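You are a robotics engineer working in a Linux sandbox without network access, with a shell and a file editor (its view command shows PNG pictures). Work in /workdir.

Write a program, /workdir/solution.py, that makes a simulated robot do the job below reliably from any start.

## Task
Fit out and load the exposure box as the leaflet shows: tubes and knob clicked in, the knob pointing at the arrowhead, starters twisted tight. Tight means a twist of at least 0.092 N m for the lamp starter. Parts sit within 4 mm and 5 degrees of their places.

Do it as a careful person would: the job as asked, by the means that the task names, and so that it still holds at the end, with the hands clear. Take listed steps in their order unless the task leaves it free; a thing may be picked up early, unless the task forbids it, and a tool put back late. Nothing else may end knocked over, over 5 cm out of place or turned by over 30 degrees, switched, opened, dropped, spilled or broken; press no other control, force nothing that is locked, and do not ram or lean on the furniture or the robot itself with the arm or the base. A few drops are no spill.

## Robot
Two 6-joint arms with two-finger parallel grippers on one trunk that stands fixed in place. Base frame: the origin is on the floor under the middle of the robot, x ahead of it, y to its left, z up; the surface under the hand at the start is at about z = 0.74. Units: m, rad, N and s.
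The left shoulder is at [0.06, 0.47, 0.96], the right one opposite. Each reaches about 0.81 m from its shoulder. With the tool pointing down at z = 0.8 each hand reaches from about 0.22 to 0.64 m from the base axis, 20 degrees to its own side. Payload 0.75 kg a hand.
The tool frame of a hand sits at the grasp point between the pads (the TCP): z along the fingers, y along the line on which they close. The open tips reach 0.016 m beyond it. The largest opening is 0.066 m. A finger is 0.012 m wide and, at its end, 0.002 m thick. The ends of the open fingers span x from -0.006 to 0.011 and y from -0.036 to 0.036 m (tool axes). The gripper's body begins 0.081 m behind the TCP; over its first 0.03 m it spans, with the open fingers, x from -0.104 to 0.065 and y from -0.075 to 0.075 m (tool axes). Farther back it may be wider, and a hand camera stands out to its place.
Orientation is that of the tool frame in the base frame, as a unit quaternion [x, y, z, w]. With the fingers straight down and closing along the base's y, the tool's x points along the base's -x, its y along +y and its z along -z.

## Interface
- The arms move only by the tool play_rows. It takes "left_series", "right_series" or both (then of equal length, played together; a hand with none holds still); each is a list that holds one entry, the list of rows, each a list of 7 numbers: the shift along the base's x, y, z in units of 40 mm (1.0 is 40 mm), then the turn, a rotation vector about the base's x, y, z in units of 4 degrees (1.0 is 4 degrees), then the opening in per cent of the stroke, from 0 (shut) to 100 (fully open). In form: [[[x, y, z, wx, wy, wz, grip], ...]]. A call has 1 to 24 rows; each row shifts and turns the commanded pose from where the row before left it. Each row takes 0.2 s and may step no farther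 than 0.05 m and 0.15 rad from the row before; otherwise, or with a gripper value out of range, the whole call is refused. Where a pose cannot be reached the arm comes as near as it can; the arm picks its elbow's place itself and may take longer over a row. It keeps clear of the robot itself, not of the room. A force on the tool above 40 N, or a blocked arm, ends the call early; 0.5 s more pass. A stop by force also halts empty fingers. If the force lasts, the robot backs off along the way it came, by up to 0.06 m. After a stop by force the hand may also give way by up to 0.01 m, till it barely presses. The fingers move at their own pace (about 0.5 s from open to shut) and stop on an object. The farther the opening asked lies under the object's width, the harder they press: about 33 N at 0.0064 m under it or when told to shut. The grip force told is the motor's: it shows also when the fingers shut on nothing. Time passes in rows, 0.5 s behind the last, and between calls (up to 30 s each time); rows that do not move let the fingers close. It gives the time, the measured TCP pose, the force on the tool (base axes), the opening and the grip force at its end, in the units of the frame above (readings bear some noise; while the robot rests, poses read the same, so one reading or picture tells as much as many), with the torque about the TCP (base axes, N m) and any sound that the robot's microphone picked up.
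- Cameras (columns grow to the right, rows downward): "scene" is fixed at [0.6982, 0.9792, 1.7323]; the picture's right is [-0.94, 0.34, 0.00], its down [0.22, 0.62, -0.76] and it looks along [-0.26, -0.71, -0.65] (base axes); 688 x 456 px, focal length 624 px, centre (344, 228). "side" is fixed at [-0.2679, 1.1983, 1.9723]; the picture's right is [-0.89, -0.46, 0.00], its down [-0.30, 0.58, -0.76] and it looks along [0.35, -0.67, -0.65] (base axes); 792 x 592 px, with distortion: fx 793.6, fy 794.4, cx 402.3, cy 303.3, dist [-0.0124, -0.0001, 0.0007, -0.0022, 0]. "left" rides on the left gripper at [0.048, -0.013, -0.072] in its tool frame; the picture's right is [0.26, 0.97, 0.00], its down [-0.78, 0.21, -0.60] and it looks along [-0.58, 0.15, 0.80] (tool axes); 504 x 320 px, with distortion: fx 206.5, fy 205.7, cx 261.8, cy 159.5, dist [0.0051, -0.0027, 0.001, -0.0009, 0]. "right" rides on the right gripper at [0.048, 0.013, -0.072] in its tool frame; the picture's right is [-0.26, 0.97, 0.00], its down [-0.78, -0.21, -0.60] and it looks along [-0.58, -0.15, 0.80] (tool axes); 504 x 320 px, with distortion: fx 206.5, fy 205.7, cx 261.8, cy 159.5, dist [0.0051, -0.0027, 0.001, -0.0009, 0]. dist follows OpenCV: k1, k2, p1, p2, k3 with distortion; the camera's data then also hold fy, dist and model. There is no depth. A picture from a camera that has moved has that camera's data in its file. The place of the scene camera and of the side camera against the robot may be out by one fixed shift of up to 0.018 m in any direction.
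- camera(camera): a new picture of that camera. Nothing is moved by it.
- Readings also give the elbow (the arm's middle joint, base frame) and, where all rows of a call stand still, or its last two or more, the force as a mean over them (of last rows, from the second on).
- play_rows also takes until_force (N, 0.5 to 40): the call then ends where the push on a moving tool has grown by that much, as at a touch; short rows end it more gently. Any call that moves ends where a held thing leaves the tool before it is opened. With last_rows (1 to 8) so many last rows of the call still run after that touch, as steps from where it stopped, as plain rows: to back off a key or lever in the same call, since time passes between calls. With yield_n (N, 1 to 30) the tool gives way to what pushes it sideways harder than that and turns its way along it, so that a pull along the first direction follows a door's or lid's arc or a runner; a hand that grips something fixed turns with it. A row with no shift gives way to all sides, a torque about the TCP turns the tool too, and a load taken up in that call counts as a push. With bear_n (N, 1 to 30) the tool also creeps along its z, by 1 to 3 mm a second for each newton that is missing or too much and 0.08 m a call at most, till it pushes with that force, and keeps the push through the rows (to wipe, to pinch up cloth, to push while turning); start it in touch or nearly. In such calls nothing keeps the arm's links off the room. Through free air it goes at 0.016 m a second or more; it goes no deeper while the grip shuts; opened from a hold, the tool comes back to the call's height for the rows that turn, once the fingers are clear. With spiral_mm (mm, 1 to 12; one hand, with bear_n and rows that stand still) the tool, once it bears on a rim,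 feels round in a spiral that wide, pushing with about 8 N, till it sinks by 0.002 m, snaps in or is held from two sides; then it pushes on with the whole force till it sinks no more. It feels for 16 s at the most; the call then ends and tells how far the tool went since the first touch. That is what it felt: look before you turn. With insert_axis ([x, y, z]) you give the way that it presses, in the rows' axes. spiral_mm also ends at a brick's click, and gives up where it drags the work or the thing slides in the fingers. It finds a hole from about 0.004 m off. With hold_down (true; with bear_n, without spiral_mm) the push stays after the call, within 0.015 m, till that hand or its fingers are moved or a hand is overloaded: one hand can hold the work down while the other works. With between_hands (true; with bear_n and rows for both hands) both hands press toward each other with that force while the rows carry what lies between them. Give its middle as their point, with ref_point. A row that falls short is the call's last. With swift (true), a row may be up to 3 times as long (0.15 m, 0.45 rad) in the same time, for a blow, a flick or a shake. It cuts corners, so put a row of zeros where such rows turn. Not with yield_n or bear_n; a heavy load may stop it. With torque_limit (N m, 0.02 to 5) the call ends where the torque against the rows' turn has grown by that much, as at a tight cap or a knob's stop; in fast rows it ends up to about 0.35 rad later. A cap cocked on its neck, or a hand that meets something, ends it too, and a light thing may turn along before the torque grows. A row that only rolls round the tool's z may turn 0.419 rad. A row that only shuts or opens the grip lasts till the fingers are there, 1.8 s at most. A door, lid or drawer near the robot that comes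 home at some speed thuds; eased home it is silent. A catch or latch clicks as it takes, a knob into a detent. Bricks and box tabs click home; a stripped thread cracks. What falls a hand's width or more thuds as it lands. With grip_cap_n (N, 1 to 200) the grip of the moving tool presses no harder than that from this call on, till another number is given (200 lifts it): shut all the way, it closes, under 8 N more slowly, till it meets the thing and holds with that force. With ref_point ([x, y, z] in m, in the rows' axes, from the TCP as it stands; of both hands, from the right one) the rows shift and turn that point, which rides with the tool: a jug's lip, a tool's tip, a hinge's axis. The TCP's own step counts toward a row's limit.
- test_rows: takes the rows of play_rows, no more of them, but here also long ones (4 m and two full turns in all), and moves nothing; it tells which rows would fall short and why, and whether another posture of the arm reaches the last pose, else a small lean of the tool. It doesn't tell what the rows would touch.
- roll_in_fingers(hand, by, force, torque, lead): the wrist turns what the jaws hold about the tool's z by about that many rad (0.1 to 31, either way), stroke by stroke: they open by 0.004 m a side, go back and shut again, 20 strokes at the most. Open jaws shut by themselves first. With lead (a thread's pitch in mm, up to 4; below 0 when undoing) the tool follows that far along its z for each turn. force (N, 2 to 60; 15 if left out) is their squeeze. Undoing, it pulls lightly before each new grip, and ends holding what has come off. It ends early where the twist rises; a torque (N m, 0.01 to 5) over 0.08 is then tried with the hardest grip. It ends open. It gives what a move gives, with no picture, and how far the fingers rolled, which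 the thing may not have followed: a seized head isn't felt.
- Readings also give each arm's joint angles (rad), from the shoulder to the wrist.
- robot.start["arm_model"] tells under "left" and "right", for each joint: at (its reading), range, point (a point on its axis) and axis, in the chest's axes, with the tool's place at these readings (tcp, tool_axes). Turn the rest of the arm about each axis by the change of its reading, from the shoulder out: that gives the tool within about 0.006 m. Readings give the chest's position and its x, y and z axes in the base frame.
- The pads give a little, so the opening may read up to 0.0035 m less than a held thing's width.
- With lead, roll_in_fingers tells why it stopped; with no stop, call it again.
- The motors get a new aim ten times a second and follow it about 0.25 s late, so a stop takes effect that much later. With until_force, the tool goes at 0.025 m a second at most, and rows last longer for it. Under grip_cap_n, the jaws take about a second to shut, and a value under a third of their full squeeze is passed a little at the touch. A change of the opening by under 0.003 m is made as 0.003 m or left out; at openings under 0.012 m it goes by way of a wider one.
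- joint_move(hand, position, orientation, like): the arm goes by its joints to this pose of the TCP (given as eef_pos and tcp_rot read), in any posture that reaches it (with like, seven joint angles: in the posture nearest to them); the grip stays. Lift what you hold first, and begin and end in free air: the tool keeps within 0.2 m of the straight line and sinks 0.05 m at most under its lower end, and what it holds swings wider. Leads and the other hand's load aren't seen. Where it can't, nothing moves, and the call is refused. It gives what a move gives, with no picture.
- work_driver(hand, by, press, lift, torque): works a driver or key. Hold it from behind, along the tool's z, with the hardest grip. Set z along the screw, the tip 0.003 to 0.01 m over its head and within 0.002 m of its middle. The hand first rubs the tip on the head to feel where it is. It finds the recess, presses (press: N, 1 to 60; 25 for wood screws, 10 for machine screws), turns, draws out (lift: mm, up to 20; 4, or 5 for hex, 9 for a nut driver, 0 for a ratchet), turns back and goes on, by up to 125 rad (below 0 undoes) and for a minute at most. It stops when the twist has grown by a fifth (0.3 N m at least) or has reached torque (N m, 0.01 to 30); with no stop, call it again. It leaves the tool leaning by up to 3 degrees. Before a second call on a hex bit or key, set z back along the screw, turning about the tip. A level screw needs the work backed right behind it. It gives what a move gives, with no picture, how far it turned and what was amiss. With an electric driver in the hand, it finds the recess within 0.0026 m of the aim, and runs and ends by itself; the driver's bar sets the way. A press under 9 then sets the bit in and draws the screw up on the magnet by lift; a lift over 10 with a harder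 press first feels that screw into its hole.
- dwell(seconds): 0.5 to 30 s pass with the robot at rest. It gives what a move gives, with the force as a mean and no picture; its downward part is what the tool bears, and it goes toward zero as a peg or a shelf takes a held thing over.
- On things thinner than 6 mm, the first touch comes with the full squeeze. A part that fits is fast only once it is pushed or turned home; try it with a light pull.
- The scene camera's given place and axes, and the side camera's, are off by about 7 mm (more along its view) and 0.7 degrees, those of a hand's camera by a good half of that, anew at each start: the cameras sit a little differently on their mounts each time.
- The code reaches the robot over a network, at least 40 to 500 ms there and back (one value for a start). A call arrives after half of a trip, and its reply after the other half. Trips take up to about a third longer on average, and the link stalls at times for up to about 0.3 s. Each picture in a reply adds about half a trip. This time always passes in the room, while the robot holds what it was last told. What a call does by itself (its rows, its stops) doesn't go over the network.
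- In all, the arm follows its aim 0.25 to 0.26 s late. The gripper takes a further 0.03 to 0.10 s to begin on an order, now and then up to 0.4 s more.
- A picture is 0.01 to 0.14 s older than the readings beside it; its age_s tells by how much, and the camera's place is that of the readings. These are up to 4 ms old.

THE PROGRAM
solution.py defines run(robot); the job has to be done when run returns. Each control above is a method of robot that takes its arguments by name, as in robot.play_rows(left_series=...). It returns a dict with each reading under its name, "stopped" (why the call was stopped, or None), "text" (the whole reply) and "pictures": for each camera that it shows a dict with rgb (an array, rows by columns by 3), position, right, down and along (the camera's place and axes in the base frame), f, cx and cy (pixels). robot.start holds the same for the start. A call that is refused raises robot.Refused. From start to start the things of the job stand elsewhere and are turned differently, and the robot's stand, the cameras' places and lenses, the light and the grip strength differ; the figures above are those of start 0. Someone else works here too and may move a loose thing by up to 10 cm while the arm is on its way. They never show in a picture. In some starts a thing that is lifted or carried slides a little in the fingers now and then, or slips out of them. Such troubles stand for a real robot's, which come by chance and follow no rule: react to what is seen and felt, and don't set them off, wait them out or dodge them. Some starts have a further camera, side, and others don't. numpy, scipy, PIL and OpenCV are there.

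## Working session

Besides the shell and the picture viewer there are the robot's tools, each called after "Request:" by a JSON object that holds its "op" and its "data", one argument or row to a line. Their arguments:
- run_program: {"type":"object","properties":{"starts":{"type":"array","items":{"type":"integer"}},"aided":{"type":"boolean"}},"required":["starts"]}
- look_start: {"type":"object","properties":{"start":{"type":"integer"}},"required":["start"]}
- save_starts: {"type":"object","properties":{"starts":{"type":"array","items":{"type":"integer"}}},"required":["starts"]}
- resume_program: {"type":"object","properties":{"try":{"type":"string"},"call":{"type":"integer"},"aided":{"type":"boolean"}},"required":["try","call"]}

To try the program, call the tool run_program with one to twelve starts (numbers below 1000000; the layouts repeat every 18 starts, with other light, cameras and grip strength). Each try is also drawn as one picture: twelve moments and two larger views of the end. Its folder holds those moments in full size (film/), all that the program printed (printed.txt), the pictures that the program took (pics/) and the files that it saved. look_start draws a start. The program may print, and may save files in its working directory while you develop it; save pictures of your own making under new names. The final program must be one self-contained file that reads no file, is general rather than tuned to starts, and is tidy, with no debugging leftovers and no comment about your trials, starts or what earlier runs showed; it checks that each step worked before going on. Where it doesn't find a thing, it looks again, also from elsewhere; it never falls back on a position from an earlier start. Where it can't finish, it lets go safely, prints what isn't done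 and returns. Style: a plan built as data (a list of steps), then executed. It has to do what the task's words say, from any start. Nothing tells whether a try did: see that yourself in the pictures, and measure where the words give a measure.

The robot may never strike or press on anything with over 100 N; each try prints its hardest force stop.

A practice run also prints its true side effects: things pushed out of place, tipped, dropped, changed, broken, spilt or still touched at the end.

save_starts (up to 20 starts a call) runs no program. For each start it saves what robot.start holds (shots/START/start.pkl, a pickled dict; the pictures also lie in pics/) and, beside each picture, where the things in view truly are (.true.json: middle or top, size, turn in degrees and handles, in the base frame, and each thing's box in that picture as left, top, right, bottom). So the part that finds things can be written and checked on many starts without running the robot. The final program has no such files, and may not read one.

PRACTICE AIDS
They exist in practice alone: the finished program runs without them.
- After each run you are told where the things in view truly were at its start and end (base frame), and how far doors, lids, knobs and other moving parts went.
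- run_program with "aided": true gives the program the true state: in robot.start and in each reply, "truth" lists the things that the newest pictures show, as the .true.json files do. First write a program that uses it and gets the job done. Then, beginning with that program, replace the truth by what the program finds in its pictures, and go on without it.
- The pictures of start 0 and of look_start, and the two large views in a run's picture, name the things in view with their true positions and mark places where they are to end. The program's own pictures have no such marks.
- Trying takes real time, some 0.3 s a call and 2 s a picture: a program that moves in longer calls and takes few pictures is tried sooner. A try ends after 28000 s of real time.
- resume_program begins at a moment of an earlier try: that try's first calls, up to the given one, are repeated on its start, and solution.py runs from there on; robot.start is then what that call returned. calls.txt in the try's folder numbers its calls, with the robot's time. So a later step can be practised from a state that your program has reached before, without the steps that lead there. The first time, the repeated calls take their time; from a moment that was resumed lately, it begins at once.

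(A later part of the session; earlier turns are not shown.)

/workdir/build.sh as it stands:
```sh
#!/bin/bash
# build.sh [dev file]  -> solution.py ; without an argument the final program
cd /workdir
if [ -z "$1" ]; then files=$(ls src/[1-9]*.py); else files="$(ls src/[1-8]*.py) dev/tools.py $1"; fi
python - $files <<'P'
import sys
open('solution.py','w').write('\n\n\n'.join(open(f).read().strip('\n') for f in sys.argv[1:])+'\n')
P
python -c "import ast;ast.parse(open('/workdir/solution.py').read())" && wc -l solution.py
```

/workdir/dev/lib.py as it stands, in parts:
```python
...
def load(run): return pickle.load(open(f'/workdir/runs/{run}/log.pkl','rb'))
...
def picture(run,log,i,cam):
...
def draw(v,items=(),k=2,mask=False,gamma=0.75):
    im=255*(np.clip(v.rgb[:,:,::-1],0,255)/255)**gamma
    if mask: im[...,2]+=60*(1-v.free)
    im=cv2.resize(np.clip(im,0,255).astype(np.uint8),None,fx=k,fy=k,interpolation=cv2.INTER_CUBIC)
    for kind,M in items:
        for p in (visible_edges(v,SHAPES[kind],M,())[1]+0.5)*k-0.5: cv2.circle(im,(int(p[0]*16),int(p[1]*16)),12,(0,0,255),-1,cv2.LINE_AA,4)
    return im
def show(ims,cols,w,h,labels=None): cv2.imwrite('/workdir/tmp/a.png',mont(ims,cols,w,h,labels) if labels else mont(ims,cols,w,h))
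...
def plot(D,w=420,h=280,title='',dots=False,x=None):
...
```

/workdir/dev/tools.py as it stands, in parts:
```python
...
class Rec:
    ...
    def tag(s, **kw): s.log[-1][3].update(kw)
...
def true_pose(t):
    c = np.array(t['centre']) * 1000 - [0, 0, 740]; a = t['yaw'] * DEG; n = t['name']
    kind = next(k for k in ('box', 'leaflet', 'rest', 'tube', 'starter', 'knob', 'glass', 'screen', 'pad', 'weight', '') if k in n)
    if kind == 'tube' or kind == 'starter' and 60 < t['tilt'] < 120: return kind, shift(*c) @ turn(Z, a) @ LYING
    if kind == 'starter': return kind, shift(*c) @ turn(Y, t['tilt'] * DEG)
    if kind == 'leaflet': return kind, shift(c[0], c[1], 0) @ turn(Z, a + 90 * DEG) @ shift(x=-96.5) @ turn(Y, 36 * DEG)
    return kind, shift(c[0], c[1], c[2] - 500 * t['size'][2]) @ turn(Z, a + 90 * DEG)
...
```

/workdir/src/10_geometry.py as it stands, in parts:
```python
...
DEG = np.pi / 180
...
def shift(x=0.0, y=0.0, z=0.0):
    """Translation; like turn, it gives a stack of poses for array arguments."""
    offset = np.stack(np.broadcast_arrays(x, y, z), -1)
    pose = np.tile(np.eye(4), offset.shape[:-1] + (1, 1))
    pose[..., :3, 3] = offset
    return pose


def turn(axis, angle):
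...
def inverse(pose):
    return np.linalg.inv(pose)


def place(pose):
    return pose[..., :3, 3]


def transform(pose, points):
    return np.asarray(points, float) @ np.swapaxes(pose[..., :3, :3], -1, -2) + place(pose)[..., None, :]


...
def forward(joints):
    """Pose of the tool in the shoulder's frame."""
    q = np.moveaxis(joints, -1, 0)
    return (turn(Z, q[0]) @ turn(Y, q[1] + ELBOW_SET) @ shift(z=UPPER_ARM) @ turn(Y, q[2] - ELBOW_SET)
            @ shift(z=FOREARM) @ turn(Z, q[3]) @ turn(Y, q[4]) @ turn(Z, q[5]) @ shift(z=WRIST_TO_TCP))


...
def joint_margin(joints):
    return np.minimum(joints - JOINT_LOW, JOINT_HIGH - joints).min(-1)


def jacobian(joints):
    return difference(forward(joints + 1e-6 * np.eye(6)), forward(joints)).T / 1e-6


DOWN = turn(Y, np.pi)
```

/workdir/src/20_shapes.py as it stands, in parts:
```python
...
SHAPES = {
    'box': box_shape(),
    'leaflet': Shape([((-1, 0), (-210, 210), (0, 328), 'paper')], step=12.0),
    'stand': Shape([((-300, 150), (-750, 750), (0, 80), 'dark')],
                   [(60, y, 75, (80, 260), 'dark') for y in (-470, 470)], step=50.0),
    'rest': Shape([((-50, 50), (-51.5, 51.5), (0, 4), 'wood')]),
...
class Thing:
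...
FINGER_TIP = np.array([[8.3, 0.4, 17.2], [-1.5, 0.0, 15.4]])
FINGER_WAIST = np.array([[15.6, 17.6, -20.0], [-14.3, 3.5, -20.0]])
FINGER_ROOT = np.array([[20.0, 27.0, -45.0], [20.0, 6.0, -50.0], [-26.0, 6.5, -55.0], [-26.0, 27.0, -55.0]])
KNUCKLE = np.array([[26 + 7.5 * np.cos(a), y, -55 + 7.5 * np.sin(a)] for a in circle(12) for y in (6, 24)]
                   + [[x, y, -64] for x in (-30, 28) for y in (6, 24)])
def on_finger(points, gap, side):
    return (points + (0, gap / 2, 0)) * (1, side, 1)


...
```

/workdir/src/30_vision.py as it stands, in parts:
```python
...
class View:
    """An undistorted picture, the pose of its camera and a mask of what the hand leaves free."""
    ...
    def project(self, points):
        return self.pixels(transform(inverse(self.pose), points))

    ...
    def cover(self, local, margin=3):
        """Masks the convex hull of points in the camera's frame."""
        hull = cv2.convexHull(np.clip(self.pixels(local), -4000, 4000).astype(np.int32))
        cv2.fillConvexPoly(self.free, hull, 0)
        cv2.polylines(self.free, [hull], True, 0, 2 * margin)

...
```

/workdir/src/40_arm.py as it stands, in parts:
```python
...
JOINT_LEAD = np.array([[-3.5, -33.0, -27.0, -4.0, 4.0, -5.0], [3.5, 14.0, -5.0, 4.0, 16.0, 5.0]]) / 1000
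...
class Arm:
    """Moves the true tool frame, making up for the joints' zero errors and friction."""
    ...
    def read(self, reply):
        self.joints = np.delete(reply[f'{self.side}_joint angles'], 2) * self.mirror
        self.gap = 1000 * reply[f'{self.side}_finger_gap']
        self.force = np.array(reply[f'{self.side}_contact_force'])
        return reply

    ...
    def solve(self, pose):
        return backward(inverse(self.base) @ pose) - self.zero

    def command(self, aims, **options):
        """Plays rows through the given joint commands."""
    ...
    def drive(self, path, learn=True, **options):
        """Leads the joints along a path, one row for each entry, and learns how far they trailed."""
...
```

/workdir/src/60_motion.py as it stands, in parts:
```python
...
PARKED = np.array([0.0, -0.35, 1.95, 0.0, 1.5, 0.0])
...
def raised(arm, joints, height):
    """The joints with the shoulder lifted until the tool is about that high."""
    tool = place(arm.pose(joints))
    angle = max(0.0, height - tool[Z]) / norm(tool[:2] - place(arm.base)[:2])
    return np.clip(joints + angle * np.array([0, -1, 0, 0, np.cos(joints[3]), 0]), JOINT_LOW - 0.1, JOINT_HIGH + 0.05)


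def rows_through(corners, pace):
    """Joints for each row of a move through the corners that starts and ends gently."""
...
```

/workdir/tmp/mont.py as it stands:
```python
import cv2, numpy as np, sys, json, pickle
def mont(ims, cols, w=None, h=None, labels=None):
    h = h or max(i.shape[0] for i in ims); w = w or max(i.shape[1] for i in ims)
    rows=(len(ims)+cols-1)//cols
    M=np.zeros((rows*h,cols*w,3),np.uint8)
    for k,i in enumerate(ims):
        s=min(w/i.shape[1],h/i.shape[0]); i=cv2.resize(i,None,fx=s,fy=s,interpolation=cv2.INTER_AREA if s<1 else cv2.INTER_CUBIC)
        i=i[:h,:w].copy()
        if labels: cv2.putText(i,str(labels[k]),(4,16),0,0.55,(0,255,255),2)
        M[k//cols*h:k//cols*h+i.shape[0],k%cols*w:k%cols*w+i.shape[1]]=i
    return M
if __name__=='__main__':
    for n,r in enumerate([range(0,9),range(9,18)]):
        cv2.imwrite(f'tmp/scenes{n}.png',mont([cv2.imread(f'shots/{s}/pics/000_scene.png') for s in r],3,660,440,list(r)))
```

```bash
cd /workdir && cat > tmp/t5.py <<'E'
import sys; sys.path.insert(0,'/workdir/dev')
from lib import *
np.set_printoptions(formatter={'float':lambda x:f'{x:.0f}'})
log=load('009_start2'); last=None; G={}
for i,(n,kw,r,t) in enumerate(log):
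    if 'joints' not in t: continue
    w=t.get('what')
    if w and (w.startswith('small') or w=='still' and i<12): G.setdefault(w,[]).append((t['joints']-last)/.001534)
    elif w and w!='pre':
        ex=[l for l in r['text'].split('\n') if l and not l.startswith(('left_','right_','time_s','chest','left joints','right joints'))]
        p=np.array(r['right_eef_pos'])*1000-[520,-480,740]
        print(w,f"{r['time_s']-tl:.1f}s",np.round(p,1).tolist(),'lead',(t['aim']-t['joints'])*1e3,'F',np.array(r['right_contact_force']),str(ex)[:230] if ex else '')
    last=t['joints']; tl=r['time_s']
for w,d in G.items():
    d=np.array(d).round().astype(int); j=int(w[-1]) if w!='still' else 0
    print(w,d[:,j],'others',np.abs(d).sum(0))
E
python tmp/t5.py
```

```text
jm 1.0s [-6.2, -1.0, 80.5] lead [4 -16 -9 -7 -4 11] F [-4 -1 0] 
jm 1.0s [-6.1, 0.0, 80.9] lead [3 -15 -7 2 -0 6] F [-0 -0 1] 
jm 1.0s [-6.1, 0.5, 80.8] lead [4 -13 -6 0 1 7] F [1 -1 1] 
jm 1.0s [-5.9, 2.4, 80.7] lead [2 -12 -4 2 3 4] F [-4 0 -0] 
jm 1.0s [-5.7, 3.3, 80.5] lead [0 -10 -3 3 4 3] F [-1 -0 1] 
jm 1.0s [-6.6, 4.2, 80.4] lead [2 -9 -1 -1 4 5] F [6 -0 2] 
jm 1.0s [-8.2, 5.3, 79.4] lead [1 -10 0 0 -2 6] F [-6 -0 1] 
jm 1.0s [-8.3, 5.6, 79.3] lead [1 -9 2 2 -0 6] F [-0 -1 3] 
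afterjm 1.2s [-8.5, 5.7, 79.1] lead [1 -9 -0 2 -0 6] F [-0 -0 3] 
push 1.2s [-1.1, 1.4, 57.9] lead [-1 -9 7 -5 -12 1] F [1 -0 4] 
push 1.2s [-0.5, 1.2, 38.5] lead [-1 -10 9 -5 -11 1] F [4 1 5] 
push 1.2s [-1.0, 1.0, 18.3] lead [-1 -8 11 -3 -14 1] F [1 -1 4] 
push 1.2s [-0.6, 0.9, 15.9] lead [-1 8 8 -3 -28 1] F [-5 -1 18] 
push 1.2s [-0.3, 0.7, 15.5] lead [-1 30 6 -3 -43 1] F [-12 -1 36] 
push 1.2s [-0.1, 2.6, 16.0] lead [0 0 0 0 0 0] F [4 1 3] ['stops so far: 1, the hardest at 53 N', 'stopped in row 2 (right hand): the force on the tool passed its limit at 53 N (the readings are from after the stop); the commanded pose is now the measured one']
push 1.5s [0.5, 2.1, 16.0] lead [0 0 0 0 0 0] F [-5 -0 4] ['stops so far: 2, the hardest at 58 N', 'stopped in row 2 (right hand): the force on the tool passed its limit at 58 N (the readings are from after the stop); the commanded pose is now the measured one']
push 1.4s [0.4, 2.2, 15.9] lead [0 0 0 0 0 0] F [1 0 5] ['stops so far: 3, the hardest at 68 N', 'stopped in row 3 (right hand): the force on the tool passed its limit at 68 N (the readings are from after the stop); the commanded pose is now the measured one']
push 1.3s [0.7, 2.2, 15.9] lead [0 0 0 0 0 0] F [-1 -0 7] ['stops so far: 4, the hardest at 68 N', 'stopped in row 3 (right hand): the force on the tool passed its limit at 49 N (the readings are from after the stop); the commanded pose is now the measured one']
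push 1.2s [1.3, 2.2, 15.9] lead [0 0 0 0 0 0] F [-0 0 6] ['stops so far: 5, the hardest at 68 N', 'stopped in row 3 (right hand): the force on the tool passed its limit at 53 N (the readings are from after the stop); the commanded pose is now the measured one']
side 1.2s [1.7, 2.1, 15.9] lead [0 0 0 0 0 0] F [-2 -1 7] ['stops so far: 6, the hardest at 68 N', 'stopped in row 3 (right hand): the force on the tool passed its limit at 50 N (the readings are from after the stop); the commanded pose is now the measured one']
side 1.3s [2.1, 2.0, 16.0] lead [0 0 0 0 0 0] F [-1 0 8] ['stops so far: 7, the hardest at 68 N', 'stopped in row 3 (right hand): the force on the tool passed its limit at 50 N (the readings are from after the stop); the commanded pose is now the measured one']
side 1.2s [3.1, 1.8, 15.9] lead [0 0 0 0 0 0] F [-4 -0 9] ['stops so far: 8, the hardest at 68 N', 'stopped in row 3 (right hand): the force on the tool passed its limit at 50 N (the readings are from after the stop); the commanded pose is now the measured one']
side 1.3s [3.5, 2.0, 16.0] lead [0 0 0 0 0 0] F [-6 0 4] ['stops so far: 9, the hardest at 68 N', 'stopped in row 3 (right hand): the force on the tool passed its limit at 51 N (the readings are from after the stop); the commanded pose is now the measured one']
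side 1.3s [3.4, 2.0, 16.1] lead [0 0 0 0 0 0] F [-6 -1 5] ['stops so far: 10, the hardest at 68 N', 'stopped in row 3 (right hand): the force on the tool passed its limit at 47 N (the readings are from after the stop); the commanded pose is now the measured one']
side 1.3s [3.0, 2.2, 16.3] lead [0 0 0 0 0 0] F [-9 0 0] ['stops so far: 11, the hardest at 68 N', 'stopped in row 3 (right hand): the force on the tool passed its limit at 47 N (the readings are from after the stop); the commanded pose is now the measured one']
side 1.2s [3.4, 2.0, 16.0] lead [0 0 0 0 0 0] F [-5 -0 5] ['stops so far: 12, the hardest at 68 N', 'stopped in row 3 (right hand): the force on the tool passed its limit at 50 N (the readings are from after the stop); the commanded pose is now the measured one']
side 1.3s [3.7, 2.4, 16.0] lead [0 0 0 0 0 0] F [-2 0 7] ['stops so far: 13, the hardest at 68 N', 'stopped in row 3 (right hand): the force on the tool passed its limit at 50 N (the readings are from after the stop); the commanded pose is now the measured one']
side 1.3s [3.6, 2.0, 16.1] lead [0 0 0 0 0 0] F [-6 1 3] ['stops so far: 14, the hardest at 68 N', 'stopped in row 3 (right hand): the force on the tool passed its limit at 58 N (the readings are from after the stop); the commanded pose is now the measured one']
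side 1.2s [3.8, 1.4, 15.8] lead [0 0 0 0 0 0] F [-2 -1 8] ['stops so far: 15, the hardest at 68 N', 'stopped in row 3 (right hand): the force on the tool passed its limit at 48 N (the readings are from after the stop); the commanded pose is now the measured one']
side 1.3s [4.1, 1.6, 15.8] lead [0 0 0 0 0 0] F [-4 0 7] ['stops so far: 16, the hardest at 68 N', 'stopped in row 3 (right hand): the force on the tool passed its limit at 49 N (the readings are from after the stop); the commanded pose is now the measured one']
unload 1.2s [4.2, 1.4, 15.8] lead [0 0 0 0 0 0] F [1 0 6] ['stops so far: 17, the hardest at 68 N', 'stopped in row 2 (right hand): the force on the tool passed its limit at 49 N (the readings are from after the stop); the commanded pose is now the measured one']
unload 1.2s [4.3, 1.3, 15.8] lead [-5 39 -12 0 5 -6] F [-15 3 18] ['stops so far: 17, the hardest at 68 N']
unload 1.2s [-1.9, 1.0, 16.3] lead [-3 -5 -6 0 10 -5] F [-8 0 -2] ['stops so far: 17, the hardest at 68 N']
unload 1.2s [-5.2, 1.1, 27.2] lead [-3 -25 -7 0 12 -5] F [-1 -0 -6] ['stops so far: 17, the hardest at 68 N']
unload 1.2s [-4.8, 1.3, 57.5] lead [-3 -25 -6 0 8 -5] F [-4 -0 -6] ['stops so far: 17, the hardest at 68 N']
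until 4.3s [4.1, -0.4, 16.1] lead [1 -112 -12 2 144 -1] F [-3 1 3] ['stops so far: 17, the hardest at 68 N', "stopped in row 18 (right hand): the force on the tool changed by as much as was asked; the commanded pose now lies on the row's line, as far along as the tool got"]
still 1.4s [4.0, -0.4, 16.2] lead [1 -112 -12 2 144 -3] F [-3 0 2] ['stops so far: 17, the hardest at 68 N']
up40 1.2s [-0.4, -0.4, 44.8] lead [1 -49 -12 2 60 -3] F [4 0 -5] ['stops so far: 17, the hardest at 68 N']
down12 1.2s [3.3, -0.5, 45.5] lead [1 -48 -12 2 80 -3] F [0 -1 0] ['stops so far: 17, the hardest at 68 N']
bear 3.8s [6.8, -1.1, 15.9] lead [1 -112 -12 3 156 -3] F [-13 0 15] ['stops so far: 17, the hardest at 68 N']
still 1.4s [6.8, -1.1, 16.0] lead [1 -112 -12 3 156 -3] F [-11 1 16] ['stops so far: 17, the hardest at 68 N']
bear 3.8s [6.9, -1.1, 15.9] lead [1 -112 -12 3 156 -3] F [-12 -1 18] ['stops so far: 17, the hardest at 68 N']
up40 1.2s [-0.1, -0.1, 28.5] lead [-1 -86 -10 3 92 -5] F [0 -0 -4] ['stops so far: 17, the hardest at 68 N']
jm 1.0s [-6.8, 0.8, 30.2] lead [-1 -43 -1 0 7 -3] F [8 0 -6] ['stops so far: 17, the hardest at 68 N']
ram 2.2s [-1.7, 0.2, 16.1] lead [-1 -71 -4 2 70 -3] F [2 0 4] ['stops so far: 18, the hardest at 68 N', 'stopped in row 7 (right hand): the force on the tool passed its limit at 52 N (the readings are from after the stop); the commanded pose is now the measured one']
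still 1.4s [-1.8, 0.3, 16.2] lead [-1 -71 -6 2 70 -3] F [0 0 5] ['stops so far: 18, the hardest at 68 N']
up60 1.4s [-7.3, 0.4, 60.7] lead [-3 23 -1 3 -52 -3] F [-3 0 -7] ['stops so far: 18, the hardest at 68 N']
still [0 0 0 0 0 0 0 0] others [0 2 1 0 1 0]
small10 [1 1 3 0 2 1 1 1 0 2] others [12  1  3  1  2  2]
small11 [1 3 1 0 5 1 1 0 0 2] others [ 0 14  3  1  3  0]
small12 [3 2 3 0 1 0 0 0 1 0] others [ 1  1 10  0  9  1]
small13 [ 0  0  7 -1  0  0  0  6  1  0] others [ 1  2  3 15  5  5]
small14 [ 0  1  0  0  1  1  0  0  0 10] others [ 0  0  3  1 13  1]
small15 [0 0 1 1 0 3 1 1 0 6] others [ 0  1  1  3  6 13]
small30 [-1 -3 -1 -2  0  0  0  0 -1 -3] others [11  1  3  5  1  7]
small31 [-1  0  0 -1  0 -1 -3  0  0 -2] others [1 8 2 9 6 7]
small32 [-2  0 -3 -1 -2 -1 -2 -1  0 -1] others [ 0  3 13  0  4  0]
small33 [ 0  0  0 -2 -3  0 -2  0  0 -3] others [ 1  2  3 10  2  6]
small34 [-3  0 -5  0  0  0  0 -7  0  0] others [ 0  3  3  1 15  0]
small35 [ 0 -5  0 -6  0  0  0  0 -6  0] others [ 1  1  3  2  3 17]
```

```bash
cd /workdir
cat > dev/e7.py <<'E'
def main(robot):
    rng = np.random.default_rng(int(robot.start['left_eef_pos'][1] * 1e4))
    arms = Arm(robot, 'left'), Arm(robot, 'right')
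    def jm(A, q, tag, like=False):
        P = A.told_base @ forward(q)
        k = dict(like=np.insert(q * A.mirror, 2, 0).tolist()) if like else {}
        A.read(robot.joint_move(hand=A.side, position=list(place(P) / 1000 + [0, 0, .74]), orientation=list(Rotation.from_matrix(P[:3, :3]).as_quat()), **k))
        A.aim = q; robot.tag(what=tag, aim=q, joints=A.joints, side=A.side)
    for A in arms:
        A.drive(rows_through([A.joints, raised(A, PARKED, 300)], 38), learn=False); jm(A, A.aim, 'sync')
    for A in arms:
        n = 0
        while n < 9:
            az = rng.uniform(35, 65) * DEG * -A.outward; r = rng.uniform(280, 640)
            G = shift(60 + r * np.cos(az), 470 * A.outward + r * np.sin(az), 125) @ turn(Z, az + rng.uniform(-.8, .8)) @ turn(Y, rng.uniform(-.7, .3)) @ turn(Z, rng.uniform(-2, 2)) @ DOWN
            q = A.solve(G)
            if joint_margin(q) < 0.1 or G[0, 3] > 450: continue
            n += 1
            A.drive(rows_through([A.joints, raised(A, A.joints, 150), raised(A, q, 150), q], 38), learn=False); robot.tag(what='travel')
            s = rng.choice([-1, 1], 6)
            for k in range(3):
                d = s * (-1) ** k * rng.uniform(.01, .03, 6)
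                A.drive(A.joints + np.outer([.4, .8, 1], d), learn=False); robot.tag(what='edge')
        if A.side == 'right':
            mid = JOINT_LEAD.mean(0); W = np.eye(6)[1] * 0.012
            for mode in ('wiggle', 'like'):
                for s in (1, -1):
                    d = np.array([0, 0, 0, s, s, s]); A.command([A.joints + mid + d * 0.02] * 2)
                    for k in range(10):
                        q = A.aim + d * 0.0015
                        if mode == 'wiggle': A.command([q + W, q, q]); robot.tag(what=mode + str(s))
                        else: jm(A, q, mode + str(s), True)
        A.drive(rows_through([A.joints, raised(A, A.joints, 200), PARKED], 38), learn=False)
E
./build.sh dev/e7.py && python dev/mock.py 2
```

```text
914 solution.py
time 203.199999999998 cpu 1 calls 127
```

Request:
{"op": "run_program", "data": {
  "starts": [2,11],
  "aided": true
}}

```text
start 2: the program ran to its end; ended at 238 s after 126 calls; force stops 0; side effects: none; picture: runs/010_start2/film.png
truly, at the start (base frame, m): framed glass middle [0.612, 0.403, 0.749], turned 145.0 degrees; pink coated screen middle [0.369, 0.373, 0.754], turned -78.0 degrees; pressure pad middle [0.335, -0.187, 0.765], turned -88.0 degrees; red ring weight middle [0.337, -0.34, 0.75], turned -173.0 degrees; red ring weight middle [0.38, -0.44, 0.75], turned -30.0 degrees; lamp tube middle [0.552, -0.251, 0.753], turned -68.0 degrees; lamp starter middle [0.464, -0.145, 0.75], turned 67.0 degrees; lamp tube middle [0.586, -0.237, 0.753], turned -68.0 degrees; lamp starter middle [0.421, -0.289, 0.75], turned 151.0 degrees; lamp tube middle [0.619, -0.223, 0.753], turned -68.0 degrees; lamp starter middle [0.489, -0.242, 0.758], turned -97.0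 degrees; timer knob middle [0.509, -0.367, 0.748], turned -20.0 degrees; exposure box middle [0.485, 0.051, 0.767], turned -90.0 degrees; tube rest middle [0.586, -0.237, 0.746], turned -68.0 degrees
truly, at the end (base frame, m): framed glass middle [0.612, 0.403, 0.749], turned 145.0 degrees; pink coated screen middle [0.369, 0.373, 0.754], turned -78.0 degrees; pressure pad middle [0.335, -0.187, 0.765], turned -88.0 degrees; red ring weight middle [0.337, -0.34, 0.75], turned -173.0 degrees; red ring weight middle [0.38, -0.44, 0.75], turned -30.0 degrees; lamp tube middle [0.552, -0.251, 0.753], turned -68.0 degrees; lamp starter middle [0.464, -0.145, 0.75], turned 67.0 degrees; lamp tube middle [0.586, -0.237, 0.753], turned -68.0 degrees; lamp starter middle [0.421, -0.289, 0.75], turned 151.0 degrees; lamp tube middle [0.619, -0.223, 0.753], turned -68.0 degrees; lamp starter middle [0.489, -0.242, 0.758], turned -97.0 degrees; timer knob middle [0.509, -0.367, 0.748], turned -20.0 degrees
time 237.6 cpu 1 calls 127

start 11: the program ran to its end; ended at 217 s after 125 calls; force stops 0; side effects: none; picture: runs/010_start11/film.png
truly, at the start (base frame, m): framed glass middle [0.66, 0.432, 0.749], turned 13.0 degrees; pink coated screen middle [0.417, 0.383, 0.754], turned -75.0 degrees; pressure pad middle [0.353, -0.217, 0.765], turned -2.0 degrees; red ring weight middle [0.326, -0.421, 0.75], turned 73.0 degrees; red ring weight middle [0.461, -0.309, 0.75], turned -157.0 degrees; lamp tube middle [0.55, -0.211, 0.753], turned -100.0 degrees; lamp starter middle [0.424, -0.123, 0.75], turned 28.0 degrees; lamp tube middle [0.585, -0.217, 0.753], turned -100.0 degrees; lamp starter middle [0.545, -0.106, 0.75], turned -171.0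 degrees; lamp tube middle [0.621, -0.223, 0.753], turned -100.0 degrees; lamp starter middle [0.449, -0.194, 0.758], turned -88.0 degrees; timer knob middle [0.344, -0.319, 0.748], turned 178.0 degrees; exposure box middle [0.485, 0.101, 0.767], turned -90.0 degrees
truly, at the end (base frame, m): framed glass middle [0.66, 0.432, 0.749], turned 13.0 degrees; pink coated screen middle [0.417, 0.383, 0.754], turned -75.0 degrees; pressure pad middle [0.353, -0.217, 0.765], turned -2.0 degrees; red ring weight middle [0.326, -0.421, 0.75], turned 73.0 degrees; red ring weight middle [0.461, -0.309, 0.75], turned -157.0 degrees; lamp tube middle [0.55, -0.211, 0.753], turned -100.0 degrees; lamp starter middle [0.424, -0.123, 0.75], turned 28.0 degrees; lamp tube middle [0.585, -0.217, 0.753], turned -100.0 degrees; lamp starter middle [0.545, -0.106, 0.75], turned -171.0 degrees; lamp tube middle [0.621, -0.223, 0.753], turned -100.0 degrees; lamp starter middle [0.449, -0.194, 0.758], turned -88.0 degrees; timer knob middle [0.344, -0.319, 0.748], turned 178.0 degrees
time 216.7 cpu 1 calls 126
```

```bash
cd /workdir && cat > tmp/t5.py <<'E'
import sys; sys.path.insert(0,'/workdir/dev')
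from lib import *
np.set_printoptions(formatter={'float':lambda x:f'{x:.0f}'})
D=[]
for a,run in enumerate(('010_start2','010_start11')):
    log=load(run); last={}; G={}
    for i,(n,kw,r,t) in enumerate(log):
        if 'joints' not in t: continue
        w=t.get('what') or ''; s=t['side']
        if 'reach' in r['text'] or r['stopped']: print('!!',run,i)
        if w[:4] in('wigg','like'): G.setdefault(w,[]).append((t['joints']-last[s])/.001534)
        if w=='edge': D.append((2*a+(s=='left'),t['joints'],np.sign(t['path'][-1]-last[s]),(t['aim']-t['joints'])*1e3,np.abs(t['joints']-last[s])>.003))
        last[s]=t['joints']
    for w,d in G.items():
        d=np.array(d).round().astype(int); print(w,*d[:,3:].T,'others',np.abs(d[:,:3]).sum(0))
who,Q,S,Ld,mv=map(np.array,zip(*D)); ims=[]
for j in range(6):
    g=[]
    for q in Q:
        J=jacobian(q); g.append(-(J[2,j]-np.cross(J[3:,j],forward(q)[:3,2]*110)[2]))
    g=np.array(g); k=mv[:,j]
    A=np.c_[np.ones(len(g)),g/1000,S[:,j],S[:,j]*np.abs(g)/1000][k]; c=np.linalg.lstsq(A,Ld[k,j],rcond=1e-6)[0]; e=Ld[k,j]-A@c
    print('j',j+1,k.sum(),c.round(1).tolist(),'sd %.1f'%e.std(),[(round(e[(who[k]==w)].mean(),1),round((e*S[k,j])[who[k]==w].mean(),1)) for w in range(4)].__str__().replace('np.float64',''))
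    ims.append(plot(np.array([np.where(who==w,Ld[:,j],0) for w in range(4)]).T[k],x=g[k]+(Q[k,0] if j in(0,5) else 0),dots=True,title=f'j{j+1}'))
show(ims,3,500,330)
E
python tmp/t5.py
```

```text
wiggle1 [ 1 -3  8  0  6 -6  9  0 -7  9] [ 3 -3  0  1 -1  0  4  1  0  0] [ 5  7 -5 -2 -4  9 -7  0 12 -9] others [7 2 5]
wiggle-1 [ -3 -12   7   1  -5  -4   2  -2  -3   0] [-5 -2 -3  1  0 -2 -1 -1 -3  3] [  0  12 -11  -3   5   0  -1  -3   5  -7] others [3 2 4]
like1 [8 0 0 0 0 4 0 0 5 0] [ 1 -1  0  0  1  2  0  0  3  0] [0 0 6 1 0 1 0 0 1 0] others [0 1 2]
like-1 [ 0  0 -5  0  0 -1  0 -1  0  0] [ 0 -3 -3  0 -6 -1  0  0  0  0] [ 0 -3  3  0 -2 -3  0 -3  0 -1] others [0 1 3]
wiggle1 [ 3  0  3 -1  0  0  3 -1  3  0] [4 0 1 3 0 1 1 0 3 0] [-1 -1  0  5  1  0  1  0  0  1] others [2 1 5]
wiggle-1 [-1 -3  0 -3 -3  1  0 -6  3 -2] [-1 -1 -1 -1 -3  0  0 -5  0 -2] [-5 -3  1  2 -5  0  1  0 -2  0] others [1 1 4]
like1 [0 5 0 0 1 0 0 0 0 0] [0 3 0 0 3 0 0 0 0 0] [1 3 0 0 2 0 3 0 3 0] others [0 0 3]
like-1 [  0  -1   0 -10   0   5  -2   0  -1  -1] [ 0 -3  0 -3  0  0  0 -1  0  0] [ 0 -7  0  8  0 -9  0  0  0  0] others [0 1 2]
j 1 108 [0.8, -0.0, 2.5, 0.0] sd 2.4 [((1.2), (-0.8)), ((-1.3), (0.4)), ((0.4), (0.8)), ((-0.3), (-0.4))]
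j 2 97 [4.7, -62.8, 8.3, 22.7] sd 2.9 [((0.4), (-0.9)), ((0.2), (1.4)), ((0.1), (-0.7)), ((-0.8), (0.4))]
j 3 105 [-2.5, -5.2, 19.9, -55.5] sd 4.0 [((1.6), (-0.8)), ((-1.1), (0.2)), ((-0.6), (0.8)), ((0.1), (-0.3))]
j 4 105 [0.4, -220.6, 2.3, -37.3] sd 4.3 [((-1.4), (-0.4)), ((1.0), (0.9)), ((0.4), (0.2)), ((-0.2), (-0.8))]
j 5 104 [-1.6, -46.8, 3.0, 43.1] sd 4.1 [((-2.0), (1.2)), ((0.5), (0.2)), ((0.9), (-1.8)), ((0.4), (0.5))]
j 6 107 [1.1, -0.0, 2.4, 0.0] sd 6.6 [((4.5), (-1.3)), ((-4.8), (0.6)), ((2.3), (-0.3)), ((-1.8), (1.0))]
```

```bash
cd /workdir && cat > dev/e6.py <<'E'
def main(robot):
    A = Arm(robot, 'right'); rng = np.random.default_rng(0)
    A.opening = 0
    for G in (shift(520, -480, 0) @ DOWN, shift(690, -480, 0) @ turn(Y, -.6) @ DOWN):
        q = A.solve(shift(z=60) @ G)
        A.drive(rows_through([A.joints, raised(A, A.joints, 120), raised(A, q, 200), q], 38), learn=False)
        for z in range(50, -30, -5):
            A.command([A.solve(shift(z=z) @ G)] * 2)
            if A.force[2] > 13: break
        base = A.aim
        for k in range(36):
            d = rng.uniform(-1, 1, 6) * [.008, .012, .018, .02, .025, .02]
            r = A.command([base + d]); robot.tag(what='move')
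            if r['stopped']: break
            A.command([A.aim] * 3); robot.tag(what='probe', G=G[0, 3])
        A.command([A.solve(shift(z=60) @ G)] * 2)
E
./build.sh dev/e6.py
```

```text
897 solution.py
```

Request:
{"op": "run_program", "data": {
  "starts": [2],
  "aided": true
}}

```text
start 2: the program ran to its end; ended at 209 s after 168 calls; force stops 0; side effects: none; picture: runs/011_start2/film.png
truly, at the start (base frame, m): framed glass middle [0.612, 0.403, 0.749], turned 145.0 degrees; pink coated screen middle [0.369, 0.373, 0.754], turned -78.0 degrees; pressure pad middle [0.335, -0.187, 0.765], turned -88.0 degrees; red ring weight middle [0.337, -0.34, 0.75], turned -173.0 degrees; red ring weight middle [0.38, -0.44, 0.75], turned -30.0 degrees; lamp tube middle [0.552, -0.251, 0.753], turned -68.0 degrees; lamp starter middle [0.464, -0.145, 0.75], turned 67.0 degrees; lamp tube middle [0.586, -0.237, 0.753], turned -68.0 degrees; lamp starter middle [0.421, -0.289, 0.75], turned 151.0 degrees; lamp tube middle [0.619, -0.223, 0.753], turned -68.0 degrees; lamp starter middle [0.489, -0.242, 0.758], turned -97.0 degrees; timer knob middle [0.509, -0.367, 0.748], turned -20.0 degrees; exposure box middle [0.485, 0.051, 0.767], turned -90.0 degrees; tube rest middle [0.586, -0.237, 0.746], turned -68.0 degrees
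truly, at the end (base frame, m): framed glass middle [0.612, 0.403, 0.749], turned 145.0 degrees; pink coated screen middle [0.369, 0.373, 0.754], turned -78.0 degrees; pressure pad middle [0.335, -0.187, 0.765], turned -88.0 degrees; red ring weight middle [0.337, -0.34, 0.75], turned -173.0 degrees; red ring weight middle [0.38, -0.44, 0.75], turned -30.0 degrees; lamp tube middle [0.552, -0.251, 0.753], turned -68.0 degrees; lamp starter middle [0.464, -0.145, 0.75], turned 67.0 degrees; lamp tube middle [0.586, -0.237, 0.753], turned -68.0 degrees; lamp starter middle [0.421, -0.289, 0.75], turned 151.0 degrees; lamp tube middle [0.619, -0.223, 0.753], turned -68.0 degrees; lamp starter middle [0.489, -0.242, 0.758], turned -97.0 degrees; timer knob middle [0.509, -0.367, 0.748], turned -20.0 degrees; empty gold ink tub middle [0.87, -0.55, 0.781], turned -102.0 degrees; lid middle [0.87, -0.55, 0.821], turned -102.0 degrees; tube rest middle [0.586, -0.237, 0.746], turned -68.0 degrees; exposure box middle [0.485, 0.051, 0.767], turned -90.0 degrees
time 208.4 cpu 1 calls 169
```

```bash
cd /workdir && cat > tmp/t5.py <<'E'
import sys; sys.path.insert(0,'/workdir/dev')
from lib import *
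log=load('011_start2')
for g in(520,690):
    E=[(t,r) for n,kw,r,t in log if t.get('G')==g]
    if len(E)<5: print(g,len(E)); continue
    Ld=np.array([t['aim']-t['joints'] for t,r in E]); W=np.array([np.r_[r['right_contact_force'],r['right_wrist_torque']] for t,r in E])
    Tq=np.array([-(jacobian(t['joints'])*np.r_[[1e-3]*3,[1]*3][:,None]).T@w for (t,r),w in zip(E,W)])
    print(g,len(E),'F',W.mean(0),W.std(0),'pos sd',np.array([r['right_eef_pos'] for t,r in E]).std(0)*1e3,'q sd',np.array([t['joints'] for t,r in E]).std(0)*1e3)
    for j in range(6):
        c=np.polyfit(Ld[:,j],Tq[:,j],1); print(' j',j+1,'K %.0f'%c[0],'zero at %.1f'%(-c[1]/c[0]*1e3),'sd %.2f'%np.std(Tq[:,j]-np.polyval(c,Ld[:,j])),'lead sd %.1f'%(Ld[:,j].std()*1e3),'mean tq %.1f'%Tq[:,j].mean())
E
python tmp/t5.py
```

```text
520 36 F [-2.26 -1.11 13.94  0.    0.19  0.01] [9.36 1.85 4.29 0.06 0.32 0.07] pos sd [1.01 0.76 0.18] q sd [3.35 2.94 5.97 7.99 9.1  9.92]
 j 1 K 149 zero at 4.3 sd 0.40 lead sd 4.8 mean tq 0.5
 j 2 K 231 zero at 6.4 sd 2.13 lead sd 7.6 mean tq 5.8
 j 3 K 332 zero at -19.7 sd 2.03 lead sd 10.0 mean tq 2.1
 j 4 K 46 zero at -18.6 sd 0.15 lead sd 6.5 mean tq 0.2
 j 5 K 125 zero at 5.5 sd 1.44 lead sd 9.2 mean tq -0.6
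 j 6 K 9 zero at 17.4 sd 0.06 lead sd 4.0 mean tq 0.0
690 36 F [-0.68  0.13  9.14  0.01 -0.03 -0.01] [10.47  1.36  2.7   0.05  0.3   0.04] pos sd [1.65 0.53 0.15] q sd [ 1.86  3.68  6.84 11.62  7.76 13.46]
 j 1 K 160 zero at 4.1 sd 0.45 lead sd 4.5 mean tq -0.1
 j 2 K 216 zero at -2.7 sd 1.83 lead sd 6.5 mean tq 5.7
 j 3 K 314 zero at -26.1 sd 1.79 lead sd 9.3 mean tq 3.1
 j 4 K 2 zero at -23.9 sd 0.11 lead sd 7.9 mean tq -0.1
 j 5 K 125 zero at 11.2 sd 1.22 lead sd 8.9 mean tq 1.0
 j 6 K 1 zero at 60.6 sd 0.05 lead sd 8.1 mean tq -0.0
```

```bash
cd /workdir
cat >> dev/lib.py <<'E'
exec(open('/workdir/dev/tools.py').read().split('def true_pose')[1].split('def extra')[0].join(['def true_pose','']))
def views(run,whats,log=None):
    """(view, tags, true things in the estimated world) with the final calibration"""
    log=log or load(run); cal={t['side']:t['cal'] for _,_,_,t in log if 'cal' in t}
    tb=[true_pose(t)[1] for e in log for t in e[2].get('truth',[]) if 'box' in t['name']][0]; W=cal['right'][3]@inverse(tb)
    for i,(n,kw,r,t) in enumerate(log):
        if n=='camera' and t.get('what') in whats:
            zero,base,mount=cal[t['side']][:3]; v=View(picture(run,log,i,t['side']),base@forward(t['joints']+zero)@mount)
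            for side,part in product((-1,1),(np.vstack([FINGER_TIP,FINGER_WAIST,FINGER_ROOT]),KNUCKLE)): v.cover(transform(inverse(mount),on_finger(part,t['gap'],side)))
            T=[true_pose(x) for x in r['truth']]
            yield v,t,[Thing(k,W@M) for k,M in T if k]
def crop(v,items,k=3,pad=12):
    uv=np.vstack([v.project(transform(M,SHAPES[kd].points)) for kd,M in items]); lo=np.clip(uv.min(0)-pad,0,v.size-8).astype(int)*k; hi=np.clip(uv.max(0)+pad,8,v.size).astype(int)*k
    return draw(v,items,k)[lo[1]:hi[1],lo[0]:hi[0]]
RUNS8=[f'008_start{n}' for n in(0,2,3,6,10,15)]
E
cat > tmp/t6.py <<'E'
import sys; sys.path.insert(0,'/workdir/dev')
from lib import *
ims=[]
for run in RUNS8[1:3]:
    for v,t,T in views(run,('pad','knob','tube')):
        k=t['what']; th=[x for x in T if x.kind==(k if k!='tube' else 'rest')]
        if th: ims.append(crop(v,[(th[0].kind,th[0].pose)]))
for run in RUNS8[:2]:
    for v,t,T in list(views(run,('first',)))[::2][:2]: ims.append(draw(v,[(x.kind,x.pose) for x in T if x.kind in('box','leaflet')]))
show(ims,4,470,330)
E
python tmp/t6.py
```

```text
(no output)
```

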